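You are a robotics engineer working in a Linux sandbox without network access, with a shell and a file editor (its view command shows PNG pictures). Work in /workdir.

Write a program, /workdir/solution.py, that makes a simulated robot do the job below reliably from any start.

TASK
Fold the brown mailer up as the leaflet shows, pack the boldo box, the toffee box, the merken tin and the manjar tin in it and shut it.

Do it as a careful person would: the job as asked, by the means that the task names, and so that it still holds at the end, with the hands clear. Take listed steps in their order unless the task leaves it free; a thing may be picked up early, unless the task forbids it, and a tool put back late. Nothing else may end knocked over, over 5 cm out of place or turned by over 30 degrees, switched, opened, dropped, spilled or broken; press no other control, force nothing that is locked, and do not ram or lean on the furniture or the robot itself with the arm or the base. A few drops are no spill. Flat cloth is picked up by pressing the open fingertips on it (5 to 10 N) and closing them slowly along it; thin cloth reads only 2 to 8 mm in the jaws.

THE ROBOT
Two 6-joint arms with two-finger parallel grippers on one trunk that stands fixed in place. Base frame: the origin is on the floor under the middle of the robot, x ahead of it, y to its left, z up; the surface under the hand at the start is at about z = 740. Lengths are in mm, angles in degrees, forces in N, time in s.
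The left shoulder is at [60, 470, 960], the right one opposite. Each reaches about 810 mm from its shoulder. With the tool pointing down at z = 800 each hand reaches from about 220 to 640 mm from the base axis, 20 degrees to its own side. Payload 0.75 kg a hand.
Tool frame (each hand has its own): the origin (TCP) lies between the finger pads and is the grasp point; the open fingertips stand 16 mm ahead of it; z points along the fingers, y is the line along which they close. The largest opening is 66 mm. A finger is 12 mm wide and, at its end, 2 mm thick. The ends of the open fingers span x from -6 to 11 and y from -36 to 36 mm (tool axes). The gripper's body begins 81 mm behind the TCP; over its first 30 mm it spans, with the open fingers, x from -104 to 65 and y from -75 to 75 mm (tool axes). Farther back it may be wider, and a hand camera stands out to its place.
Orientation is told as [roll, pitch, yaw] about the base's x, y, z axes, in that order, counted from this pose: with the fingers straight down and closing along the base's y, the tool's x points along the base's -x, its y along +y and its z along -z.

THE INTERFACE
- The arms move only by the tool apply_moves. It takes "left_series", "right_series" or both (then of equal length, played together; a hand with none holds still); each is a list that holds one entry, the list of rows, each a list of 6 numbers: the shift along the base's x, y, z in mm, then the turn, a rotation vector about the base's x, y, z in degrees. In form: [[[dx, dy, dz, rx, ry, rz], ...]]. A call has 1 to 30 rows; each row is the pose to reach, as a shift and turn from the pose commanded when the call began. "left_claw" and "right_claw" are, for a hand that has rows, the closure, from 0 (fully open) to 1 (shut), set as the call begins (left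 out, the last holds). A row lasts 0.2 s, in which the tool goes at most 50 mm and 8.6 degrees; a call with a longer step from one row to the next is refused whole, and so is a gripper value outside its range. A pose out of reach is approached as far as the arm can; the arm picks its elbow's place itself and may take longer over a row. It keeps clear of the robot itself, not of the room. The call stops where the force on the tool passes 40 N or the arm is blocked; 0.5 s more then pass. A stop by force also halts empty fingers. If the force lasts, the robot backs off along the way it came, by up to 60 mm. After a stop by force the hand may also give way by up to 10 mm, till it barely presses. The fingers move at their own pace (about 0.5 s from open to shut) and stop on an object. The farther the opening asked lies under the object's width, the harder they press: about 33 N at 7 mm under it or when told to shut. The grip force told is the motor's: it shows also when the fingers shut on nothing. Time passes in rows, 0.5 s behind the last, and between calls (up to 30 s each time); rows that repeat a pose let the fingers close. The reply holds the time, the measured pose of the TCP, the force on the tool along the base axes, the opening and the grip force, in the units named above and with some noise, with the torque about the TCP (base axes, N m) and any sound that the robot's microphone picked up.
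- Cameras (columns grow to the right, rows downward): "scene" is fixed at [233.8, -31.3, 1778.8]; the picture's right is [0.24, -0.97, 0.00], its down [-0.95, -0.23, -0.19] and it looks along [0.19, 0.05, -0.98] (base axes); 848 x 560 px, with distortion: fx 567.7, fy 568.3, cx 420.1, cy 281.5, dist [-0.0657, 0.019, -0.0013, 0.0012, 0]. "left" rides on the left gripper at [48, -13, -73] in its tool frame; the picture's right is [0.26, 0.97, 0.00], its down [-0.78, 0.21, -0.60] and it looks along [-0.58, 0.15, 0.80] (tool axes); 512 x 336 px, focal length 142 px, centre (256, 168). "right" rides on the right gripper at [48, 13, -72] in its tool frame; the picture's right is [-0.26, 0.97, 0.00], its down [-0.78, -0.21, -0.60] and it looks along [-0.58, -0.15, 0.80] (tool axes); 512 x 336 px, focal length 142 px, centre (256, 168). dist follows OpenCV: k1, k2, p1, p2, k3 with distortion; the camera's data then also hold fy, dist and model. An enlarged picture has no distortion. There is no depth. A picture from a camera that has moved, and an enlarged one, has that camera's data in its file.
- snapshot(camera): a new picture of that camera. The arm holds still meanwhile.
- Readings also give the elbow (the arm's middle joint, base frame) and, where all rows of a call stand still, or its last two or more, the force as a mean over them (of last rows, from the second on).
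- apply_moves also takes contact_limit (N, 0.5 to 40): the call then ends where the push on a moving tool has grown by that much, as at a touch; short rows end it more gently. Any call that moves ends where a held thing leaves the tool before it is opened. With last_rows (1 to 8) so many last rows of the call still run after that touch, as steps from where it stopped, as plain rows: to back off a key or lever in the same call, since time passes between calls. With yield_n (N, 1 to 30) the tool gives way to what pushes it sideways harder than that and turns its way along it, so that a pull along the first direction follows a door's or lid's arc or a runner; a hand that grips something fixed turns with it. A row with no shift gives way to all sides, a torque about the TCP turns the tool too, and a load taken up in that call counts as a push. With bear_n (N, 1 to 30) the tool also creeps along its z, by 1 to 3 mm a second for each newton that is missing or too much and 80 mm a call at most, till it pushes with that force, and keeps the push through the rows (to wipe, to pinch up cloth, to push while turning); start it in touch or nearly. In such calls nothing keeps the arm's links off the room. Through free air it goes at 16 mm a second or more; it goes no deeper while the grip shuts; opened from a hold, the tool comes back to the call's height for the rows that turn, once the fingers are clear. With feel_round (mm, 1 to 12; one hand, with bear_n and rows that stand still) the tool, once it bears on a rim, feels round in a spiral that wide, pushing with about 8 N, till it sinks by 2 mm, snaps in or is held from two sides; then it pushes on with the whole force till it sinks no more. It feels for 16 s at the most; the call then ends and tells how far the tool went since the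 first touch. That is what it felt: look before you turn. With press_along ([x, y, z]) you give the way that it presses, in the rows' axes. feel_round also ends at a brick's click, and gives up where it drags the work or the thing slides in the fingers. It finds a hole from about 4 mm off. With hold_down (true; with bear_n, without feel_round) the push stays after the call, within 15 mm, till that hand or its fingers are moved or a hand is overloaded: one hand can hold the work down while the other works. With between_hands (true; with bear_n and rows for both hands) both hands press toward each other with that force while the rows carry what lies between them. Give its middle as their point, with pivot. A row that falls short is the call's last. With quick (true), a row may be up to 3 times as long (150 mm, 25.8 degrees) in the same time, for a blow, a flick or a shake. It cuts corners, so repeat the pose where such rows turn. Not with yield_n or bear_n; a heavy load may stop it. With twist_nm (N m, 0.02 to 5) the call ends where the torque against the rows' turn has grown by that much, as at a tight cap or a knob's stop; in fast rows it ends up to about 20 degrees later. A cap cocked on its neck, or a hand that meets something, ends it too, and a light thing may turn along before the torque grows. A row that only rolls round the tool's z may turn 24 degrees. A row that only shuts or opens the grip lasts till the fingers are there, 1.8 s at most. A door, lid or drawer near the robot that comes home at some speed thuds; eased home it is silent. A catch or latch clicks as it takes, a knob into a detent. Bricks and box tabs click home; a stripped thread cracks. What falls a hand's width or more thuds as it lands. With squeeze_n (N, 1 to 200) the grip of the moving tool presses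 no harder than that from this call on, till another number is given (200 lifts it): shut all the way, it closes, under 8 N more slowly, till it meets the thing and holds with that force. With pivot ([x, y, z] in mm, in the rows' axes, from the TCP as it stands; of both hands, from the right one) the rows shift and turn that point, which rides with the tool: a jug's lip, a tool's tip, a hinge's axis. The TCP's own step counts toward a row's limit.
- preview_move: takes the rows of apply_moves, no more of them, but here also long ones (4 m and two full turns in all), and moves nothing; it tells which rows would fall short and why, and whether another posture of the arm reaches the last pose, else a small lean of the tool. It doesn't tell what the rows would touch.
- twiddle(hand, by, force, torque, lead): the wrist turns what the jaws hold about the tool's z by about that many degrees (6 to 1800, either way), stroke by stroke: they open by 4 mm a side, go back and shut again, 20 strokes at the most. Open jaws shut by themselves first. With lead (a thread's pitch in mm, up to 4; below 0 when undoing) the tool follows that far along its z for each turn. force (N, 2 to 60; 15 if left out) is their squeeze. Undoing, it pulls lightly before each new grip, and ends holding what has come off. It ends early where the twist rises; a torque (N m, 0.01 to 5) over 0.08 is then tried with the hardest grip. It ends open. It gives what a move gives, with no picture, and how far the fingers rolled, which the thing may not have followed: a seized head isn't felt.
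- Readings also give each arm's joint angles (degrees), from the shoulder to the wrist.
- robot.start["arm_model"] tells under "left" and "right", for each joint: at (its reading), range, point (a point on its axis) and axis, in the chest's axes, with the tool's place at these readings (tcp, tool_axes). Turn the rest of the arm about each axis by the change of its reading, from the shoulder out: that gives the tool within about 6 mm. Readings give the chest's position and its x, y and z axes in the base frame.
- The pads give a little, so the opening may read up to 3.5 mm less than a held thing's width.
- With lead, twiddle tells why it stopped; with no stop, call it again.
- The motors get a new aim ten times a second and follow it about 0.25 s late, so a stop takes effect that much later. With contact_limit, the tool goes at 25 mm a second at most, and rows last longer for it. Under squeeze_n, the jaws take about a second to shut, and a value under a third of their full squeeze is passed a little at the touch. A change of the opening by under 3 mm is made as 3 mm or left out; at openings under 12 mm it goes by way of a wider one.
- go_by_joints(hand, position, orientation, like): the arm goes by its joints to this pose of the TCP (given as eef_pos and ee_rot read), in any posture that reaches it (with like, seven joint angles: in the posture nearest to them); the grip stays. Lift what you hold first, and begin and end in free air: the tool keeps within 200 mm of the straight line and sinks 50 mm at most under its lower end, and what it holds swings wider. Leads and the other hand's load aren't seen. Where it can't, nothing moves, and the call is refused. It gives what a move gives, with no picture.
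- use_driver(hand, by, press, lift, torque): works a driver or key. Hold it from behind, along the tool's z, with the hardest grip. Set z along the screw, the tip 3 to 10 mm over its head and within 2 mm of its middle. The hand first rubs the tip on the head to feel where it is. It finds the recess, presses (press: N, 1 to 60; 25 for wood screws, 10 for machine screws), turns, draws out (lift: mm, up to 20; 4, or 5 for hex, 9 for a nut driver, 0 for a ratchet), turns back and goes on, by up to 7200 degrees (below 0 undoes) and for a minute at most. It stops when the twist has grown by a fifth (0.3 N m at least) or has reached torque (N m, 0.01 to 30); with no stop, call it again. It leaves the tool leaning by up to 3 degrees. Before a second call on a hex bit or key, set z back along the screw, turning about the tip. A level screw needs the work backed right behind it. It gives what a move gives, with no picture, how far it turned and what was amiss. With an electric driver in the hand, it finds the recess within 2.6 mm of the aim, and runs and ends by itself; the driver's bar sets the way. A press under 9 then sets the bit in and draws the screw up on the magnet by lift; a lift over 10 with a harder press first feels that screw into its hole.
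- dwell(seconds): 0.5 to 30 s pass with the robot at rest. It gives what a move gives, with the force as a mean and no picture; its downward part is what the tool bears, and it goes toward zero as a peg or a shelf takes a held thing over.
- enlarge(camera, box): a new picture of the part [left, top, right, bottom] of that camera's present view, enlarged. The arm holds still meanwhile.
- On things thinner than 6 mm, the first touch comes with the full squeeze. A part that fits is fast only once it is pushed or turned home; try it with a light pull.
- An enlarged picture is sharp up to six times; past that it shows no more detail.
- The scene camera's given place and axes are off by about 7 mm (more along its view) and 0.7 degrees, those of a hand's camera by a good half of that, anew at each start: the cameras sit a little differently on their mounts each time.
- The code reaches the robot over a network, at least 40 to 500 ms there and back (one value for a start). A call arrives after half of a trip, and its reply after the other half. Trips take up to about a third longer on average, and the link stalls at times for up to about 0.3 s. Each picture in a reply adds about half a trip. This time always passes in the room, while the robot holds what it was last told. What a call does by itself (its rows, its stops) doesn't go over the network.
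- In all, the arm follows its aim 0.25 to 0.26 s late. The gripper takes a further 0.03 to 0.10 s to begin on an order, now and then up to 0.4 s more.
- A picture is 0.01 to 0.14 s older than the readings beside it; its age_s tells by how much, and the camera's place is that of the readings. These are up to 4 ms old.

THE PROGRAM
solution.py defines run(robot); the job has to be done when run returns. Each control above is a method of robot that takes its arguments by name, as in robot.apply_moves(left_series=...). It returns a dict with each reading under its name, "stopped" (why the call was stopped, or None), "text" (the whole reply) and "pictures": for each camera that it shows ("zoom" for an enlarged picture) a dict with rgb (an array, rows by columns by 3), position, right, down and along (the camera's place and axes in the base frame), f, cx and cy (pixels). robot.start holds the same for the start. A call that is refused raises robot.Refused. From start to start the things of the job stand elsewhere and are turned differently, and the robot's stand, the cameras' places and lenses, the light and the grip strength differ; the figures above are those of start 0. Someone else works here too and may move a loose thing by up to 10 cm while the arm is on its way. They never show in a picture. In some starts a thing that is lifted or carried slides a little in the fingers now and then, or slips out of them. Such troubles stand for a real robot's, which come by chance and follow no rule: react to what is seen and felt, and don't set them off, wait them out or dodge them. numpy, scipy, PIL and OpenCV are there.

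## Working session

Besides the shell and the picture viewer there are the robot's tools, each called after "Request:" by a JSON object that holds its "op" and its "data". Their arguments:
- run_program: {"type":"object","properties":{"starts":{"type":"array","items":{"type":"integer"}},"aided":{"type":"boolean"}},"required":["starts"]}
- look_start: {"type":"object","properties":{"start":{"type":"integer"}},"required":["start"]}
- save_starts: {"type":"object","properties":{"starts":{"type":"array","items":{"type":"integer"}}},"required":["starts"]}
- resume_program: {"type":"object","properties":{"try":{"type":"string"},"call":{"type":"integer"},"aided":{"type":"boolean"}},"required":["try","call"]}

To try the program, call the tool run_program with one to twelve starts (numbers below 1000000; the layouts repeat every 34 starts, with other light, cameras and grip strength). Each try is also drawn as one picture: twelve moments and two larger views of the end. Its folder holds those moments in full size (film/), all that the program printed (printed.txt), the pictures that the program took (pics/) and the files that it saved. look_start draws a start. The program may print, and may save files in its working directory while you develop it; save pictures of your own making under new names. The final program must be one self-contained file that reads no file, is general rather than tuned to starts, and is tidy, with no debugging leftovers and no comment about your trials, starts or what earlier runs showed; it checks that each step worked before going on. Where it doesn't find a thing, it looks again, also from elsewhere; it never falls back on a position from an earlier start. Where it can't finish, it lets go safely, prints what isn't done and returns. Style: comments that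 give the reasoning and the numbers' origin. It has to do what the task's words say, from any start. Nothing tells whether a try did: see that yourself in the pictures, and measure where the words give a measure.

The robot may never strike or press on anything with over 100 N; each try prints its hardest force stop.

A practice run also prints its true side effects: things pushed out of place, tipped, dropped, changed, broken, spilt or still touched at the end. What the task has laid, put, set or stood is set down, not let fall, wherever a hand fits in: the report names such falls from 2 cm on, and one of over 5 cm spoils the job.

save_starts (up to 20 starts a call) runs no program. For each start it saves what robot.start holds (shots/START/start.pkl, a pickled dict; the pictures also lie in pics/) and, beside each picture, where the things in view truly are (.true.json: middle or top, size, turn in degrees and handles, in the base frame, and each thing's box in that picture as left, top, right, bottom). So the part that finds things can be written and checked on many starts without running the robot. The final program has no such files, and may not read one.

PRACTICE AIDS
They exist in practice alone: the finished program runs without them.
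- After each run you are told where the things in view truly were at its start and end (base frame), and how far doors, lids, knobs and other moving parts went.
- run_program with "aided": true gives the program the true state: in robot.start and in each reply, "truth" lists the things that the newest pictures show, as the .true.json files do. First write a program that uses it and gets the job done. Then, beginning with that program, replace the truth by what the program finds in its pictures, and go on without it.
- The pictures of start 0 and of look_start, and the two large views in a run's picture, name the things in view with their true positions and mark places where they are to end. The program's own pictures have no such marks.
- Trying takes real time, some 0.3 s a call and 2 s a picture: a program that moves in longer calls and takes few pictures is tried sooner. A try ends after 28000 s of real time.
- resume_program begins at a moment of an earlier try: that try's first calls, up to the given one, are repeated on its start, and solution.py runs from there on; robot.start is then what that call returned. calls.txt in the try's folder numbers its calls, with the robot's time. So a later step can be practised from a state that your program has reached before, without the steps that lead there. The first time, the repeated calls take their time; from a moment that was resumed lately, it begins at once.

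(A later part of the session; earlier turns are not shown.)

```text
truly, parts that move: brown mailer right front ear turns from 90 (shut) to 0 (open) degrees: -0 at the start, -1.3 to 134.7 on the way, 89.5 at the end; brown mailer right outer wall turns from 90 (shut) to 0 (open) degrees: -0 at the start, -0 to 90 on the way, 89.6 at the end; brown mailer right wall top turns from 90 (shut) to 0 (open) degrees: 0 at the start, -0.3 to 133.6 on the way, 81.1 at the end; brown mailer right inner wall turns from 90 (shut) to 0 (open) degrees: 0 at the start, 0 to 109.6 on the way, 98.2 at the end; brown mailer front wall turns from 90 (shut) to 0 (open) degrees: 0 at the start, 0 to 136.8 on the way, 89.1 at the end; brown mailer right back ear turns from 90 (shut) to 0 (open) degrees: 0 at the start, -1.2 to 138.2 on the way, 89.5 at the end; brown mailer left outer wall turns from 90 (shut) to 0 (open) degrees: -0 at the start, -0.8 to 90.1 on the way, 89.5 at the end; brown mailer left wall top turns from 90 (shut) to 0 (open) degrees: 0 at the start, -0.3 to 134.8 on the way, 86.5 at the end
The mailer is folded, packed and shut.

start 1046: the program ran to its end; ended at 1847 s after 883 calls; force stops 1, the hardest at 40 N; side effects: none; picture: runs/103_start1046/film.png
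truly, at the start (base frame, mm): brown mailer middle [357.0, -134.0, 741.0], turned -115.0 degrees; boldo box middle [329.0, 123.0, 755.0], turned -15.0 degrees; brown mailer inside top [361.0, -135.0, 743.0], turned -115.0 degrees; toffee box middle [536.0, 183.0, 751.0], turned -137.0 degrees; merken tin middle [711.0, -334.0, 755.0], turned 161.0 degrees; manjar tin middle [495.0, -454.0, 755.0], turned -145.0 degrees; brown mailer left front ear middle [334.0, 16.0, 741.0], turned to -0.0 degrees (shut 90.0, open 0.0); brown mailer left outer wall middle [414.0, -13.0, 741.0], turned to -0.0 degrees (shut 90.0, open 0.0); brown mailer left wall top middle [428.0, 16.0, 741.0], turned to 0.0 degrees (shut 90.0, open 0.0); brown mailer left inner wall middle [442.0, 45.0, 741.0], turned to 0.0 degrees (shut 90.0, open 0.0); brown mailer front wall middle [280.0, -97.0, 741.0], turned to 0.0 degrees (shut 90.0, open 0.0); brown mailer left back ear middle [487.0, -57.0, 741.0], turned to 0.0 degrees (shut 90.0, open 0.0); brown mailer right outer wall middle [300.0, -254.0, 741.0], turned to -0.0 degrees (shut 90.0, open 0.0); brown mailer right back ear middle [380.0, -283.0, 741.0], turned to 0.0 degrees (shut 90.0, open 0.0); brown mailer right wall top middle [286.0, -283.0, 741.0], turned to 0.0 degrees (shut 90.0, open 0.0); brown mailer back wall middle [435.0, -171.0, 741.0], turned to -0.0 degrees (shut 90.0, open 0.0)
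truly, at the end (base frame, mm): brown mailer middle [395.0, -1.0, 741.0], turned -85.0 degrees; boldo box middle [392.0, 14.0, 758.0], turned -174.0 degrees; brown mailer left wall top middle [387.0, 98.0, 800.0], turned to 94.9 degrees (shut 90.0, open 0.0); brown mailer right wall top middle [403.0, -101.0, 801.0], turned to 82.1 degrees (shut 90.0, open 0.0); brown mailer left lid wing middle [388.0, 91.0, 777.0], turned to 88.1 degrees (shut 90.0, open 0.0); brown mailer left outer wall middle [387.0, 102.0, 771.0], turned to 89.6 degrees (shut 90.0, open 0.0); brown mailer right lid wing middle [403.0, -93.0, 776.0], turned to 89.5 degrees (shut 90.0, open 0.0); brown mailer right outer wall middle [403.0, -105.0, 771.0], turned to 89.6 degrees (shut 90.0, open 0.0); brown mailer right front ear middle [371.0, -104.0, 770.0], turned to 89.5 degrees (shut 90.0, open 0.0); brown mailer left inner wall middle [387.0, 95.0, 771.0], turned to 85.2 degrees (shut 90.0, open 0.0); brown mailer right inner wall middle [403.0, -97.0, 772.0], turned to 97.2 degrees (shut 90.0, open 0.0); brown mailer left front ear middle [355.0, 96.0, 770.0], turned to 89.5 degrees (shut 90.0, open 0.0); brown mailer lid middle [395.0, -1.0, 798.0], turned to 91.1 degrees (shut 90.0, open 0.0); brown mailer front wall middle [338.0, -6.0, 771.0], turned to 89.1 degrees (shut 90.0, open 0.0); brown mailer tuck flap middle [341.0, -6.0, 770.0], turned to 88.4 degrees (shut 90.0, open 0.0); brown mailer back wall middle [451.0, 3.0, 771.0], turned to 91.3 degrees (shut 90.0, open 0.0)
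truly, parts that move: brown mailer left front ear turns from 90 (shut) to 0 (open) degrees: -0 at the start, -0.3 to 128.8 on the way, 89.5 at the end; brown mailer left outer wall turns from 90 (shut) to 0 (open) degrees: -0 at the start, -3.2 to 90.1 on the way, 89.6 at the end; brown mailer left wall top turns from 90 (shut) to 0 (open) degrees: 0 at the start, -0.2 to 134.5 on the way, 94.9 at the end; brown mailer left inner wall turns from 90 (shut) to 0 (open) degrees: 0 at the start, 0 to 109.2 on the way, 85.2 at the end; brown mailer front wall turns from 90 (shut) to 0 (open) degrees: 0 at the start, -0.1 to 136.6 on the way, 89.1 at the end; brown mailer left back ear turns from 90 (shut) to 0 (open) degrees: 0 at the start, -2.2 to 136.9 on the way, 89.5 at the end; brown mailer right outer wall turns from 90 (shut) to 0 (open) degrees: -0 at the start, -0 to 89.9 on the way, 89.6 at the end; brown mailer right back ear turns from 90 (shut) to 0 (open) degrees: 0 at the start, -1.2 to 131.8 on the way, 89.5 at the end
latching the left wall: the move was stopped: stopped in row 5 (left hand): the force on the tool passed its limit at 40 N (the readings are from after the stop); the commanded pose is now the measured one; looking again
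packing the merken tin: the move was stopped: stopped in row 5 (right hand): the held thing left the tool; the commanded pose is now the measured one; looking again
The mailer is folded, packed and shut.
```

```bash
cd /workdir; timeout 200 python3 dev/endpics.py 103; cat dev/endpics.py; ls runs/103_start1020; ls runs/103_start1020/film
```

```text
"""endpics.py RUN: for each try, the goods in the box and the last picture"""
import sys,glob
from PIL import Image, ImageDraw
rs=[r for r in sorted(glob.glob(f'/workdir/runs/{sys.argv[1]}*')) if len(glob.glob(r+'/pics/*.png'))>40]
W,H=270,230; im=Image.new('RGB',(6*W,(len(rs)+2)//3*H))
import json
for k,r in enumerate(rs):
    fs=sorted(glob.glob(r+'/pics/*.png'),key=lambda f:int(f.split('/')[-1].split('_')[0]))
    sc=[f for f in fs if json.load(open(f[:-4]+'.json'))['position'][2]>1300]
    low=json.load(open(sc[-1][:-4]+'.json'))['position'][2]<1500
    if low: sc=[fs[fs.index(f)-1] for f in sc]
    for j,f in enumerate((sc[int(sys.argv[2]) if len(sys.argv)>2 else -3],sc[-1])):
        p=Image.open(f).convert('RGB'); p.thumbnail((W,H)); ImageDraw.Draw(p).text((3,3),r.split('start')[1],fill=(255,0,0)); im.paste(p,((k%3*2+j)*W,k//3*H))
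im.save('/workdir/tmp/end.png')
calls.txt
film
film.png
pics
printed.txt
solution.py
00_0s.png
01_52s.png
02_102s.png
03_167s.png
04_259s.png
05_409s.png
06_578s.png
07_774s.png
08_972s.png
09_1200s.png
10_1479s.png
11_1742s.png
```

View /workdir/tmp/end.png

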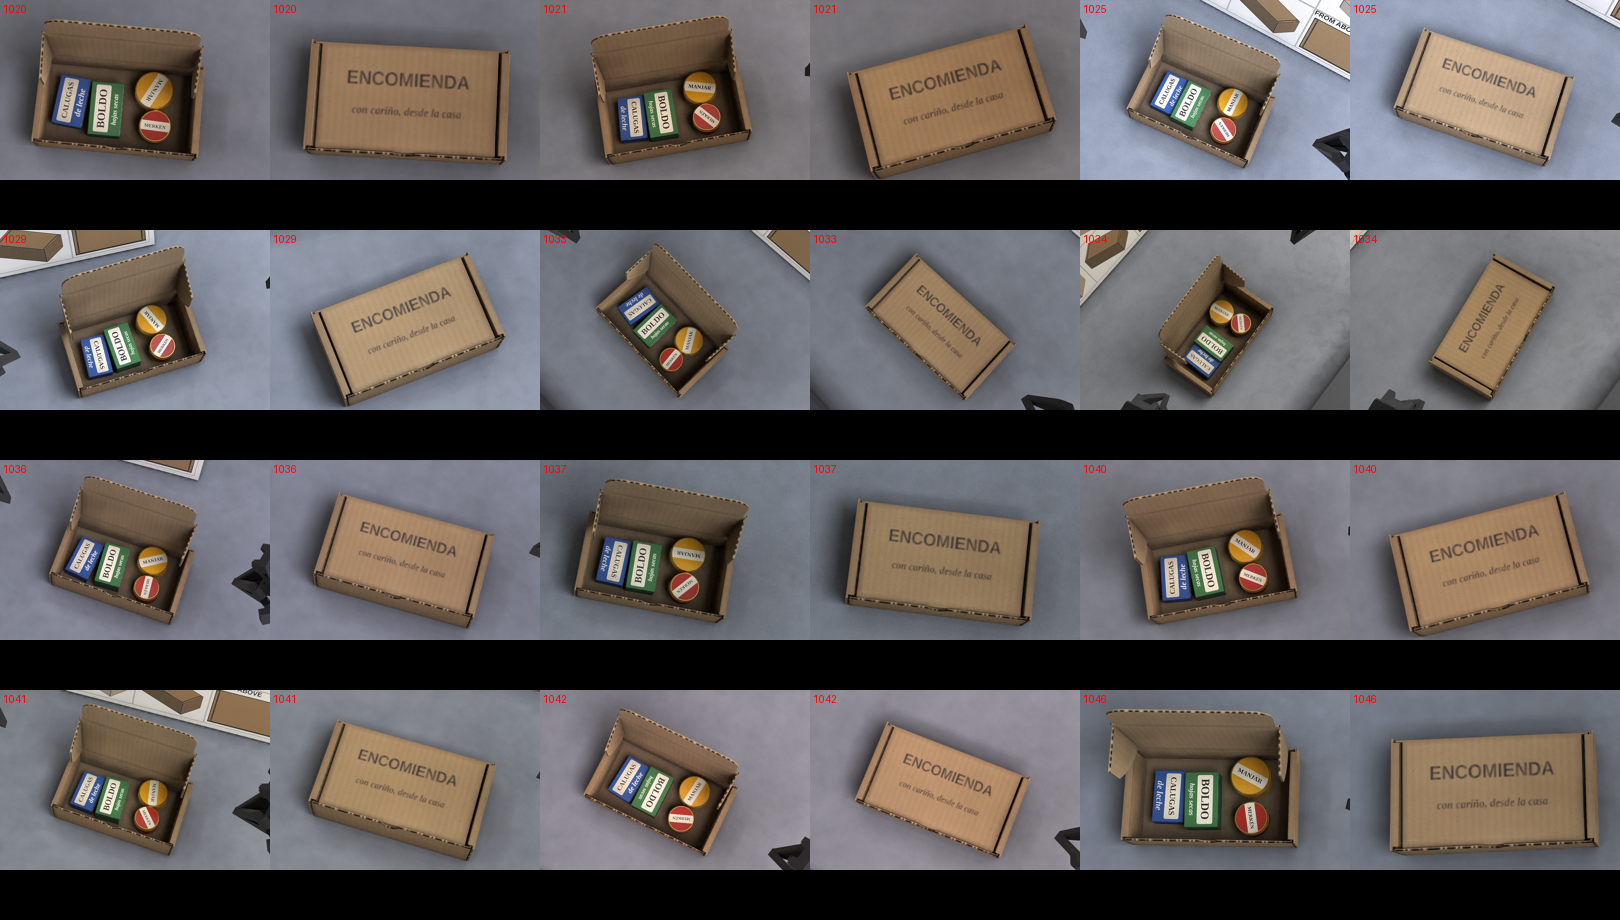

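```bash
cd /workdir; cp solution.py tmp/solution_103.py; cat src/p1_base.py src/p2_model.py
```

```text
"""Folds the brown mailer as the leaflet shows, packs the two boxes and the two tins in it and shuts it.

The flat blank, whose outline is known, serves to calibrate the cameras and the soft arms. Card springs
back, so each crease is bent beyond its angle and held there till it has set. After every step the
mailer's place and folds are measured in new pictures, and a step that has not worked is done again.
Lengths are in mm, angles in degrees, forces in N.
"""
import re

import cv2
import numpy as np
from scipy.spatial.transform import Rotation

X, Y, Z = np.eye(3)
DOWN = np.diag([-1.0, 1, -1])       # tool axes with the fingers straight down, closing along y
TIP = np.array([2.5, 0, 16.0])      # midway between the fingertips, in tool axes
TABLE = 740.0
OPEN = 66.0
HANDS = ('left', 'right')
SIDE = {'left': 1, 'right': -1}
HAND = {1: 'left', -1: 'right'}
NO_OFFSET = (np.zeros(3), np.eye(3))


class Failed(Exception):
    """A step could not be done; the text says which."""


def vec(*a):
    return np.array(a, float)


def unit(v):
    return v / np.linalg.norm(v)


def rot(axis, deg=1.0):
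    """Rotation matrix of the rotation vector axis * deg (degrees)."""
    x, y, z = np.radians(np.asarray(axis, float) * deg)
    a = (x * x + y * y + z * z) ** 0.5 + 1e-12
    k = np.array([[0, -z, y], [z, 0, -x], [-y, x, 0]]) / a
    return np.eye(3) + np.sin(a) * k + (1 - np.cos(a)) * k @ k


def rvec(R):
    return np.degrees(Rotation.from_matrix(R).as_rotvec())


def cross(a, b):
    return a[..., [1, 2, 0]] * b[..., [2, 0, 1]] - a[..., [2, 0, 1]] * b[..., [1, 2, 0]]


def refine(misses, x, prior, spread, tolerances):
    """Gauss-Newton steps on misses (in units of their noise), with x held near its prior. Each step
    discounts the misses beyond its tolerance. Returns x and its remaining spread."""
    for tolerance in tolerances:
        r = misses(x)
        J = np.column_stack([(misses(x + 0.01 * step) - r) / 0.01 for step in np.diag(spread)])
        weight = 1 / (1 + (r / tolerance) ** 2)
        inverse = np.linalg.inv(J.T @ (weight[:, None] * J) + np.eye(len(x)))
        x = x - spread * (inverse @ (J.T @ (weight * r) + (x - prior) / spread))
    return x, spread * np.sqrt(np.diag(inverse))


def tool(azimuth, tilt, spin=0.0):
    """Tool axes with the fingers tilted from straight down toward the azimuth, then spun about
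    themselves. With no spin the jaws close sideways, at +-90 in the plane of the tilt."""
    return rot(Z, azimuth) @ rot(Y, -tilt) @ DOWN @ rot(Z, spin)


def given_pose(picture):
    """A camera's place and its axes (right, down, along) as the robot tells them."""
    axes = np.column_stack([picture['right'], picture['down'], picture['along']])
    return np.array(picture['position'], float), Rotation.from_matrix(axes).as_matrix()


# ---------------------------------------------------------------- the arms

class Arm:
    """One arm: where its tool truly is for given readings, and what to command to get there."""

    JOINTS = [0, 1, 3, 4, 5, 6]     # the third of the seven listed joints is a dummy
    # Corrections to the readings, with their expected size: joint zeros (deg), give under
    # gravity (deg per N m), the hand camera's seat (mm, deg) and the arm's foot (mm, deg).
    PRIOR = np.r_[np.zeros(6), 0, 0.25, 0.2, 0, 0, np.zeros(12)]
    SPREAD = np.r_[1, 1, 1, 3, 3, 3, 0.1, 0.2, 0.3, 0.3, 0.3, 3, 3, 3, 0.4, 0.4, 0.4, 10, 10, 10, 0.6, 0.6, 0.6]
    GIVE = vec(0.7, 0.16, 0.14, 0.85, 0.35, 2.0)     # of the joints' servos, degrees per N m

    def __init__(self, hand, start):
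        model = start['arm_model'][hand]
        chest = np.array(start['chest position'], float)
        self.hand = hand
        self.zero = np.array(model['at'])[self.JOINTS]
        self.range = np.array(model['range'])[self.JOINTS]
        self.points = np.array(model['point'])[self.JOINTS] + chest
        self.axes = np.array([unit(a) for a in np.array(model['axis'])[self.JOINTS]])
        self.tcp = np.array(model['tcp']) + chest
        self.tcp_axes = Rotation.from_matrix(np.array(model['tool_axes']).T).as_matrix()
        self.wrist = self.tcp_axes.T @ (self.tcp - self.points[4]) + TIP     # from the wrist to the tip
        self.fix = self.PRIOR.copy()
        self.parked = self.solve(self.chain, vec(350, 320 * SIDE[hand], 910), DOWN, self.zero)
        self.read(start)
        self.restart()

    def joints(self, q):
        """The joints' axes and points, the TCP and the tool axes at joint angles q."""
        R, t, A, P = np.eye(3), np.zeros(3), np.zeros((6, 3)), np.zeros((6, 3))
        for i in range(6):
            A[i], P[i] = R @ self.axes[i], R @ self.points[i] + t
            r = rot(self.axes[i], q[i] - self.zero[i])
            t, R = t + R @ (self.points[i] - r @ self.points[i]), R @ r
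        return A, P, R @ self.tcp + t, R @ self.tcp_axes

    def hides(self, q, eye, points):
        """Which of the points the arm, down to the gripper's body, hides from the eye. It is taken as
        a row of balls, with the radii that it shows in pictures."""
        _, P, tcp, R = self.joints(q)
        ends = np.array([P[1], P[2], P[4], tcp - 90 * R[:, 2]]) - eye
        balls = np.linspace(ends[:-1], ends[1:], 12, axis=1).reshape(-1, 3)
        radii = np.interp(np.arange(36), (0, 4, 9, 11, 13, 15, 18, 20), (60, 32, 40, 65, 55, 32, 32, 50))
        rays = (points - eye) / np.linalg.norm(points - eye, axis=-1, keepdims=True)
        return (rays @ balls.T > np.sqrt(np.maximum(0, (balls * balls).sum(1) - radii ** 2))).any(-1)

    def chain(self, q):
        """Tip, tool axes, Jacobian (per degree) and gravity torques at joint angles q."""
        A, P, tcp, R = self.joints(q)
        tip = tcp + R @ TIP
        # Link masses (kg) and their middles, estimated for an arm of this size.
        mass = vec(0, 0.8, 0.35, 0.4, 0.15, 0.65)
        middle = np.array([P[0], 0.3 * P[1] + 0.7 * P[2], (P[2] + P[3]) / 2, (P[3] + P[4]) / 2,
                           P[4] + 45 * R[:, 2], tcp + R @ vec(-15, 0, -105)])
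        lever = np.cumsum((mass[:, None] * middle)[::-1], 0)[::-1] - np.cumsum(mass[::-1])[::-1, None] * P
        gravity = 9.81e-3 * (A * cross(lever, -Z)).sum(1)
        return tip, R, np.vstack([np.radians(cross(A, tip - P)).T, A.T]), gravity

    def true(self, q, fix=None):
        """Like chain, for where the tool truly is when the joints read q."""
        fix = self.fix if fix is None else fix
        gravity = self.chain(q)[3]
        tip, R, J, _ = self.chain(q + fix[:6] + np.r_[0, fix[6:11]] * gravity)
        foot, turn = self.points[1], rot(fix[20:23])
        return foot + turn @ (tip - foot) + fix[17:20], turn @ R, J, gravity

    @staticmethod
    def solve(model, tip, R, q):
        """Joint angles near q at which the model reaches the pose, or None."""
        for _ in range(25):
            p, Q, J, _ = model(q)
            miss = np.r_[tip - p, rvec(R @ Q.T)]
            if np.abs(miss).max() < 0.02:
                return q
            step = np.linalg.solve(J.T @ J + 1e-5 * np.eye(6), J.T @ miss)
            q = q + step * min(1, 25 / np.abs(step).max())
        return None

    def reach(self, tip, R, q, margin):
        """Joint readings for a true pose, or None if it lies within so many degrees of a joint's stop."""
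        q = self.solve(self.true, tip, R, q)
        inside = q is not None and (q > self.range[:, 0] + margin).all() and (q < self.range[:, 1] - margin).all()
        return q if inside else None

    def posture(self, tip, R, flipped):
        """Joint readings for a true pose, with the wrist bent its usual way or the other; or None."""
        wrist = tip - R @ self.wrist
        q = self.solve(self.chain, wrist + DOWN @ self.wrist, DOWN, self.zero)
        for roll, spin in ((0, 0), (70, 0), (-70, 0), (0, 120), (140, -120), (-140, 120)):
            found = None if q is None else self.solve(self.true, tip, R, np.r_[q[:3], roll, 50, spin])
            if found is not None:
                if (found[4] < 0) != flipped:
                    found = found * (1, 1, 1, 1, -1, 1) + (0, 0, 0, 180, 0, 180)
                return self.reach(tip, R, (found + 180) % 360 - 180, 4)
        return None

    def read(self, reply):
        R = Rotation.from_euler('xyz', reply[self.hand + '_ee_rot'], degrees=True).as_matrix() @ DOWN
        self.reading = (np.array(reply[self.hand + '_eef_pos']) + R @ TIP, R)
        joints = np.array(reply[self.hand + '_joint angles'])[self.JOINTS]
        q = self.solve(self.chain, *self.reading, joints)
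        self.q = joints if q is None else q
        self.tip, self.R = self.true(self.q)[:2]
        self.force = np.array(reply[self.hand + '_contact_force'])
        self.width = reply[self.hand + '_gripper_width']

    def restart(self):
        """Take the present pose as the aim."""
        self.aim, self.push = (self.tip, self.R), np.zeros(3)
        self.aim_q, self.strain, self.drag = self.q.copy(), np.zeros(6), np.zeros(6)
        self.rebase()

    def rebase(self):
        """At the start and after a stop, the robot counts from the present pose and itself allows for the sag."""
        tip, R = self.command_for(self.q, 0, 0, NO_OFFSET)
        self.command, self.offset = self.reading, (self.reading[0] - tip, self.reading[1] @ R.T)

    def strain_for(self, q, push):
        """How far the soft joints must be commanded beyond q for the tip to push with that force."""
        return self.GIVE * (np.degrees(self.chain(q)[2][:3].T) @ push / 1000)

    def command_for(self, q, strain, drag, offset=None):
        """The pose to command so that the joints come to rest at q. Each joint stops short by its
        friction on the side it comes from (drag, -1 to 1) and sags under gravity. The numbers
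        (degrees, and degrees per N m) were fitted to readings of free moves."""
        gravity = self.chain(q)[3]
        friction = vec(0.09, 0.28 + 0.07 * abs(gravity[1]), 0.45, 0.22, 0.2, 0.18)
        tip, R = self.chain(q + strain + friction * drag - vec(0, 0.15, 0.07, 0.4, 0.25, 0) * gravity)[:2]
        shift, turn = offset or self.offset
        return tip + shift, turn @ R

    def learn(self):
        """In free air, what is left between aim and pose is an offset of the command."""
        tip, R = self.chain(self.aim_q)[:2]
        self.offset = (self.offset[0] + tip - self.reading[0], R @ self.reading[1].T @ self.offset[1])
        self.aim_q = self.q.copy()

    def seat(self, picture):
        """The hand camera's nominal place and axes, from the tip and in tool axes."""
        tip, R = self.reading
        place, axes = given_pose(picture)
        return R.T @ (place - tip), R.T @ axes

    def camera(self, q, seat, fix=None):
        """The hand camera's true place and axes."""
        fix = self.fix if fix is None else fix
        tip, R = self.true(q, fix)[:2]
        return tip + R @ (seat[0] + fix[11:14]), R @ rot(fix[14:17]) @ seat[1]

    def calibrate(self, sights):
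        """Fit the corrections to (joints, seat, measured camera pose); returns the misses in mm."""
        def misses(fix):
            poses = [(self.camera(q, seat, fix), seen) for q, seat, seen in sights]
            return np.array([np.r_[p - seen[0], 3 * rvec(R @ seen[1].T)] for (p, R), seen in poses])

        # A picture places the camera to about 0.4 mm; one degree counts as 3 mm.
        self.correct(refine(lambda f: misses(f).ravel() / 0.4, self.fix, self.PRIOR, self.SPREAD, (30, 4, 2.5, 2.5))[0])
        return np.linalg.norm(misses(self.fix), axis=1)

    def correct(self, fix):
        self.fix = fix
        self.tip, self.R = self.true(self.q)[:2]
        self.aim = self.true(self.aim_q)[:2]

    def move_foot(self, shift):
        self.correct(self.fix + np.r_[np.zeros(17), shift, np.zeros(3)])


class Rig:
    """Moves the fingertips along paths given in true coordinates."""

    def __init__(self, robot):
        self.robot = robot
        self.arm = {h: Arm(h, robot.start) for h in HANDS}
        self.clicks = 0

    def take(self, reply):
        if 'left_eef_pos' in reply:
            for arm in self.arm.values():
                arm.read(reply)
        self.clicks += sum(line.count('click') for line in reply['text'].split('\n') if line.startswith('heard'))
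        return reply

    def plan(self, ways, speed):
        """Rows for each hand. A way point is (tip, axes) or (tip, axes, force to push with);
        None keeps the tip or the axes as they are."""
        last = {h: (a.aim, a.push, a.aim_q, a.strain, a.drag) for h, a in self.arm.items() if h in ways}
        rows = {h: [] for h in ways}
        for i in range(max(len(w) for w in ways.values())):
            legs = {}
            for h, way in ways.items():
                (p0, R0), f0 = last[h][:2]
                p1, R1, f1 = (*way[min(i, len(way) - 1)], np.zeros(3))[:3]
                legs[h] = (np.zeros(3) if p1 is None else p1 - p0, np.zeros(3) if R1 is None else rvec(R1 @ R0.T), f1 - f0)
            # A row lasts 0.2 s; 6.5 degrees leave room under the limit of 8.6 for friction's share.
            count = max(max(np.linalg.norm(leg, axis=1) / (0.2 * speed, 6.5, 5)) for leg in legs.values())
            count = max(1, int(np.ceil(count - 1e-6)))
            for h, (shift, turn, rise) in legs.items():
                for _ in range(count):
                    (p, R), push, q0, strain0, drag = last[h]
                    pose, push = (p + shift / count, rot(turn, 1 / count) @ R), push + rise / count
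                    q = self.arm[h].reach(*pose, q0, 1)
                    if q is None:
                        raise Failed(f'the {h} hand cannot reach {np.round(pose[0])}')
                    strain = self.arm[h].strain_for(q, push)
                    last[h] = (pose, push, q, strain, np.clip(drag + (q + strain - q0 - strain0) / 0.04, -1, 1))
                    rows[h].append(last[h])
        return rows

    def move(self, ways, speed=100, jaws=None, hold=0, free=False, carrying=False, **options):
        """Play way points of one or both hands, and then hold rows more. jaws is the opening in mm for
        the first hand, or a dict; free says that the move ends touching nothing, so that its miss can
        be learned from."""
        rows = {h: r + r[-1:] * hold for h, r in self.plan(ways, speed).items()}
        jaws = {} if jaws is None else jaws if isinstance(jaws, dict) else {next(iter(ways)): jaws}
        options |= {h + '_claw': float(np.clip(1 - width / OPEN, 0, 1)) for h, width in jaws.items()}
        for _ in range(40):
            steps = self.commands(rows)
            for h, step in steps.items():
                tip, R = self.arm[h].command
                options[h + '_series'] = [[np.r_[p - Q @ TIP - tip + R @ TIP, rvec(Q @ R.T)].tolist() for _, (p, Q) in step[:30]]]
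            reply = self.take(self.robot.apply_moves(**options))
            stop = reply['stopped']
            if stop and (carrying or 'left the tool' not in stop):
                for arm in self.arm.values():
                    arm.restart()
                raise Failed(f'the move was stopped: {stop}')
            # Card that gives way between the fingers is told as a lost load; the move then goes on.
            row = re.search(r'in row (\d+)', reply['text']) if stop else None
            done = max(1, int(row[1]) - 1) if row else 30
            for h, step in steps.items():
                arm = self.arm[h]
                (arm.aim, arm.push, arm.aim_q, arm.strain, arm.drag), arm.command = step[:done][-1]
                if f'{h} hand out of reach' in reply['text']:
                    if np.linalg.norm(arm.tip - arm.aim[0]) > 40:
                        arm.restart()
                        raise Failed(f'the {h} hand was kept from its way')
                    free = False
                    arm.rebase()
            rows = {h: [row for row, _ in step[done:]] for h, step in steps.items()}
            rest = len(next(iter(rows.values())))
            if stop:        # a stop takes the push off both hands
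                for h, arm in self.arm.items():
                    rows[h] = rows.get(h) or [(arm.aim, arm.push, arm.aim_q, arm.strain, arm.drag)] * max(rest, 1)
                    arm.rebase()
            elif not rest:
                break
        for h in ways if free else ():
            self.arm[h].learn()

    def commands(self, rows):
        """Each row with its command. Rows that the corrections make longer than 50 mm or 8.6 degrees are split."""
        steps = {h: [(row, self.arm[h].command_for(*row[2:])) for row in r] for h, r in rows.items()}
        out = {h: [] for h in steps}
        last = {h: self.arm[h].command for h in steps}
        for both in zip(*steps.values()):
            legs = {h: (p - last[h][0], rvec(R @ last[h][1].T)) for h, (_, (p, R)) in zip(steps, both)}
            parts = 1 + int(max(max(np.linalg.norm(d) / 46, np.linalg.norm(w) / 8.4) for d, w in legs.values()))
            for h, (row, command) in zip(steps, both):
                out[h] += [(row, (last[h][0] + legs[h][0] * k / parts, rot(legs[h][1], k / parts) @ last[h][1]))
                           for k in range(1, parts + 1)]
                last[h] = command
        return out

    def swing(self, hand, q, halvings=3):
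        """Go by the joints to the angles q, through free air; a way that is refused as too wide is halved."""
        arm = self.arm[hand]
        if np.abs(q - arm.aim_q).max() < 3:
            return
        tip, R = arm.command_for(q, 0, 0, NO_OFFSET)
        angles = Rotation.from_matrix(R @ DOWN).as_euler('xyz', degrees=True)
        try:
            reply = self.take(self.robot.go_by_joints(hand=hand, position=(tip - R @ TIP).tolist(),
                                                      orientation=angles.tolist(), like=np.insert(q, 2, 0).tolist()))
        except self.robot.Refused:
            if not halvings:
                raise Failed(f'the {hand} arm finds no way to {np.round(tip)}')
            half = (arm.aim_q + q) / 2
            half[4] = np.copysign(max(abs(half[4]), 12), half[4])       # a straight wrist has no clear posture
            self.swing(hand, half, halvings - 1)
            return self.swing(hand, q, halvings - 1)
        arm.restart()
        if reply['stopped']:
            raise Failed(f'the {hand} arm was stopped on its way')
        arm.command, arm.offset, arm.aim, arm.aim_q = (tip, R), NO_OFFSET, arm.true(q)[:2], q

    def park(self, hand):
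        """Take the hand up and aside, out of the other's way and of the scene camera's view."""
        arm = self.arm[hand]
        self.swing(hand, np.r_[arm.parked[:3], arm.aim_q[3:]])

    def travel(self, hand, tip, R, flipped=False):
        """Bring the hand to a pose in free air. The wrist is turned round at the parking place."""
        arm = self.arm[hand]
        q = arm.posture(tip, R, flipped)
        if q is None:
            raise Failed(f'the {hand} hand cannot reach {np.round(tip)}')
        if np.abs(q - arm.aim_q)[3:].max() > 45:
            self.park(hand)
            self.swing(hand, np.r_[arm.parked[:3], q[3:]])
        self.swing(hand, q)

    def settle(self, hand, within=0.8):
        """Repeat the last aim in free air till the tip is that close to it."""
        for _ in range(3):
            if np.linalg.norm(self.arm[hand].tip - self.arm[hand].aim[0]) > within:
                self.move({hand: [(None, None)]}, free=True)

    def approach(self, hand, way, jaws, flipped=False):
        """Come to the end of a way through free air, by the joints to its beginning."""
        self.travel(hand, *way[0][:2], flipped)
        self.move({hand: way}, 150, jaws, free=True, squeeze_n=200)

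    def wait(self, seconds):
        self.take(self.robot.dwell(seconds=seconds))

# ---------------------------------------------------------------- the mailer

# Flat blank, measured in enlarged pictures: u runs from the floor's middle toward the lid, v to the
# left, w up from the card's middle plane. A panel: its parent, a point and the direction of its
# crease (a positive turn folds it up), and its outline; the left half is given, the right mirrored.
CARD = 2.8
FRONT, LID, TUCK, TUCK_END = 56.5, 115.4, 225.0, 276.5          # creases along u
WING, EAR, OUTER, TOP, INNER, INNER_END = 91.8, 99.8, 103.4, 162.3, 169.0, 224.5    # along v
FRONT_END = 114.0
HALF_SHUT = {'lid': 75, 'tuck': 101}        # the tuck is inside the front wall, down to the goods' tops
ACROSS = {
    'floor': (None, None, None, [(FRONT, OUTER), (-FRONT, OUTER)]),
    'front': ('floor', (-FRONT, 0), Y, [(-FRONT, EAR), (-FRONT_END, EAR), (-FRONT_END, 11), (-106, 7), (-104, 0)]),
    'back': ('floor', (FRONT, 0), -Y, [(LID, EAR), (FRONT, EAR)]),
    'lid': ('back', (LID, 0), -Y, [(TUCK, WING), (LID, WING)]),
    'tuck': ('lid', (TUCK, 0), -Y, [(TUCK_END, 66), (274.9, 74), (270.3, 80.8), (263.5, 85.4), (255.5, 87), (TUCK, 87)]),
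}
SIDEWAYS = {
    'front ear': ('front', (0, EAR), X, [(-59.5, EAR), (-59.5, 146.5), (-64, 151), (-97, 151), (-111, 127), (-112.5, EAR)]),
    'back ear': ('back', (0, EAR), X, [(112.5, EAR), (111, 127), (97, 151), (64, 151), (59.5, 146.5), (59.5, EAR)]),
    'outer': ('floor', (0, OUTER), X, [(57.5, OUTER), (57.5, TOP), (-57.5, TOP), (-57.5, OUTER)]),
    'top': ('outer', (0, TOP), X, [(53.5, TOP), (53.5, INNER), (-53.5, INNER), (-53.5, TOP)]),
    'inner': ('top', (0, INNER), X, [(53.2, INNER), (50, INNER_END), (-50, INNER_END), (-53.2, INNER)]),
    'wing': ('lid', (0, WING), X, [(218, WING), (200, 141), (164, 141), (141, 127), (129.5, 116.5), (122, 107), (116.5, WING)]),
}


def all_panels():
    panels = {}
    for name, (parent, point, axis, half) in ACROSS.items():
        panels[name] = (parent, point, axis, np.array(half + [(u, -v) for u, v in half[::-1] if v]))
    for hand, s in SIDE.items():
        for name, (parent, point, axis, outline) in SIDEWAYS.items():
            parent = parent if parent in ACROSS else f'{hand} {parent}'
            panels[f'{hand} {name}'] = (parent, (0, s * point[1]), s * axis, np.array(outline[::s]) * (1, s))
    return panels


def rim(step=5):
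    """Points along the panels' outlines: their panels' numbers, and for each its (u, v) with those
    1 mm inward and 1 mm along."""
    numbers, points = [], []
    for number, (_, _, _, outline) in enumerate(PANELS.values()):
        for a, b in zip(outline, np.roll(outline, -1, 0)):
            count, (du, dv) = int(np.linalg.norm(b - a) / step), unit(b - a)
            numbers += [number] * count
            points += [a + (b - a) * (k + 0.5) / count + [(0, 0), (-dv, du), (du, dv)] for k in range(count)]
    return np.array(numbers), np.array(points)


def panel_map():
    """The panels' numbers on a 1 mm grid of (u + 300, v + 300); -1 is no card."""
    grid = np.full((600, 600), -1, np.int16)
    for number, (_, _, _, outline) in enumerate(PANELS.values()):
        cv2.fillPoly(grid, [np.int32(16 * (outline[:, ::-1] + 300))], number, shift=4)
    return grid


PANELS = all_panels()
RIM_PANEL, RIM = rim()
PANEL_MAP = panel_map()
CORNER_SPLITS = np.cumsum([len(panel[3]) for panel in PANELS.values()])[:-1]


class Mailer:
    """Where the mailer lies and how far each crease is folded."""

    def __init__(self, origin, yaw, folds=None):
        self.origin, self.yaw = np.array(origin, float), yaw       # the table under the floor's middle
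        self.folds = {name: 0.0 for name in PANELS if name != 'floor'} | (folds or {})
        self.frames = {}

    def but(self, folds):
        return Mailer(self.origin, self.yaw, self.folds | folds)

    def moved(self, x, y, turn):
        return Mailer(self.origin + (x, y, 0), self.yaw + turn, self.folds)

    def at(self, u, v, z=0.0):
        """A point given in the mailer's own axes, z above the table."""
        return self.origin + rot(Z, self.yaw) @ vec(u, v, z)

    def along(self, u, v, z=0.0):
        return rot(Z, self.yaw) @ vec(u, v, z)

    def own(self, point):
        return rot(Z, -self.yaw) @ (point - self.origin)

    def frame(self, name):
        """Turn and shift that take a panel's flat (u, v, w) to the base frame."""
        if name not in self.frames:
            parent, point, axis, _ = PANELS[name]
            if parent is None:
                self.frames[name] = rot(Z, self.yaw), self.origin + CARD / 2 * Z
            else:
                R, t = self.frame(parent)
                turn, point = rot(axis, self.folds[name]), vec(*point, 0)
                self.frames[name] = R @ turn, t + R @ (point - turn @ point)
        return self.frames[name]

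    def on(self, name, u, v, w=0.0):
        R, t = self.frame(name)
        return R @ vec(u, v, w) + t

    def corners(self):
        return np.vstack([panel[3] @ self.frame(name)[0].T[:2] + self.frame(name)[1] for name, panel in PANELS.items()])

    def outline(self, eye):
        """For each rim point, on the face that is turned to the eye: itself, and the points 1 mm
        inward and 1 mm along the rim."""
        R, t = (np.array(a)[RIM_PANEL] for a in zip(*map(self.frame, PANELS)))
        face = np.sign(((eye - t) * R[:, :, 2]).sum(1))
        return RIM @ R[:, :, :2].transpose(0, 2, 1) + (t + CARD / 2 * face[:, None] * R[:, :, 2])[:, None]

    def first_hit(self, eye, points):
        """How far in front of each point the card is first met from the eye (below 0: behind it),
        and the normal of the panel that is met."""
        length = np.linalg.norm(points - eye, axis=1)
        ahead, normals = np.full(len(points), -1e3), np.zeros_like(points)
        for number, name in enumerate(PANELS):
            R, t = self.frame(name)
            start, rays = (eye - t) @ R, (points - eye) @ R
            share = (np.copysign(CARD / 2, start[2]) - start[2]) / (rays[:, 2] + 1e-9)
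            cell = np.clip(start[:2] + share[:, None] * rays[:, :2] + 300.5, 0, 599).astype(int)
            hit = (PANEL_MAP[cell[:, 0], cell[:, 1]] == number) & (share > 0) & ((1 - share) * length > ahead)
            ahead[hit], normals[hit] = ((1 - share) * length)[hit], R[:, 2] * np.sign(start[2])
        return ahead, normals

    def shows(self, eye):
        """Which rim points show as an edge: those that are not hidden or seen edge-on, and beyond
        which no card goes on in about the same plane."""
        points, inward, _ = self.outline(eye).transpose(1, 0, 2)
        ahead, normals = self.first_hit(eye, points + 2 * (inward - points))
        beyond, others = self.first_hit(eye, points - 4.5 * (inward - points))
        flush = (np.abs(beyond) < 8) & ((normals * others).sum(1) > 0.85)
        slant = (normals * (eye - points)).sum(1) / np.linalg.norm(eye - points, axis=1)
        return (np.abs(ahead) < 1) & (beyond < 12) & ~flush & (slant > 0.12)


# ---------------------------------------------------------------- the goods

# Length, width and height; the tins are round.
GOODS = {'toffee box': (66, 40, 22), 'boldo box': (70, 42, 30), 'manjar tin': (50, 50, 30), 'merken tin': (42, 42, 30)}


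class Good:
    """A box or tin: its middle, the way its length points, and which of its three sizes
    now are its length, width and height (it may have tumbled)."""

    def __init__(self, name, centre, yaw, order=(0, 1, 2)):
        self.name, self.centre, self.yaw, self.order = name, np.array(centre, float), yaw, order
        self.length, self.width, self.height = (GOODS[name][k] for k in order)
        self.round = 'tin' in name and order[2] == 2

    def shape(self):
        """Points that span it, from its middle and in its own axes."""
        if 'tin' in self.name:
            points = [(np.cos(a), np.sin(a), z) for a in np.radians(np.arange(0, 360, 15)) for z in (-1, 1)]
        else:
            points = [(x, y, z) for x in (-1, 1) for y in (-1, 1) for z in (-1, 1)]
        return (np.array(points) * GOODS[self.name] / 2)[:, self.order]

    def points(self):
        return self.centre + self.shape() @ rot(Z, self.yaw).T
```

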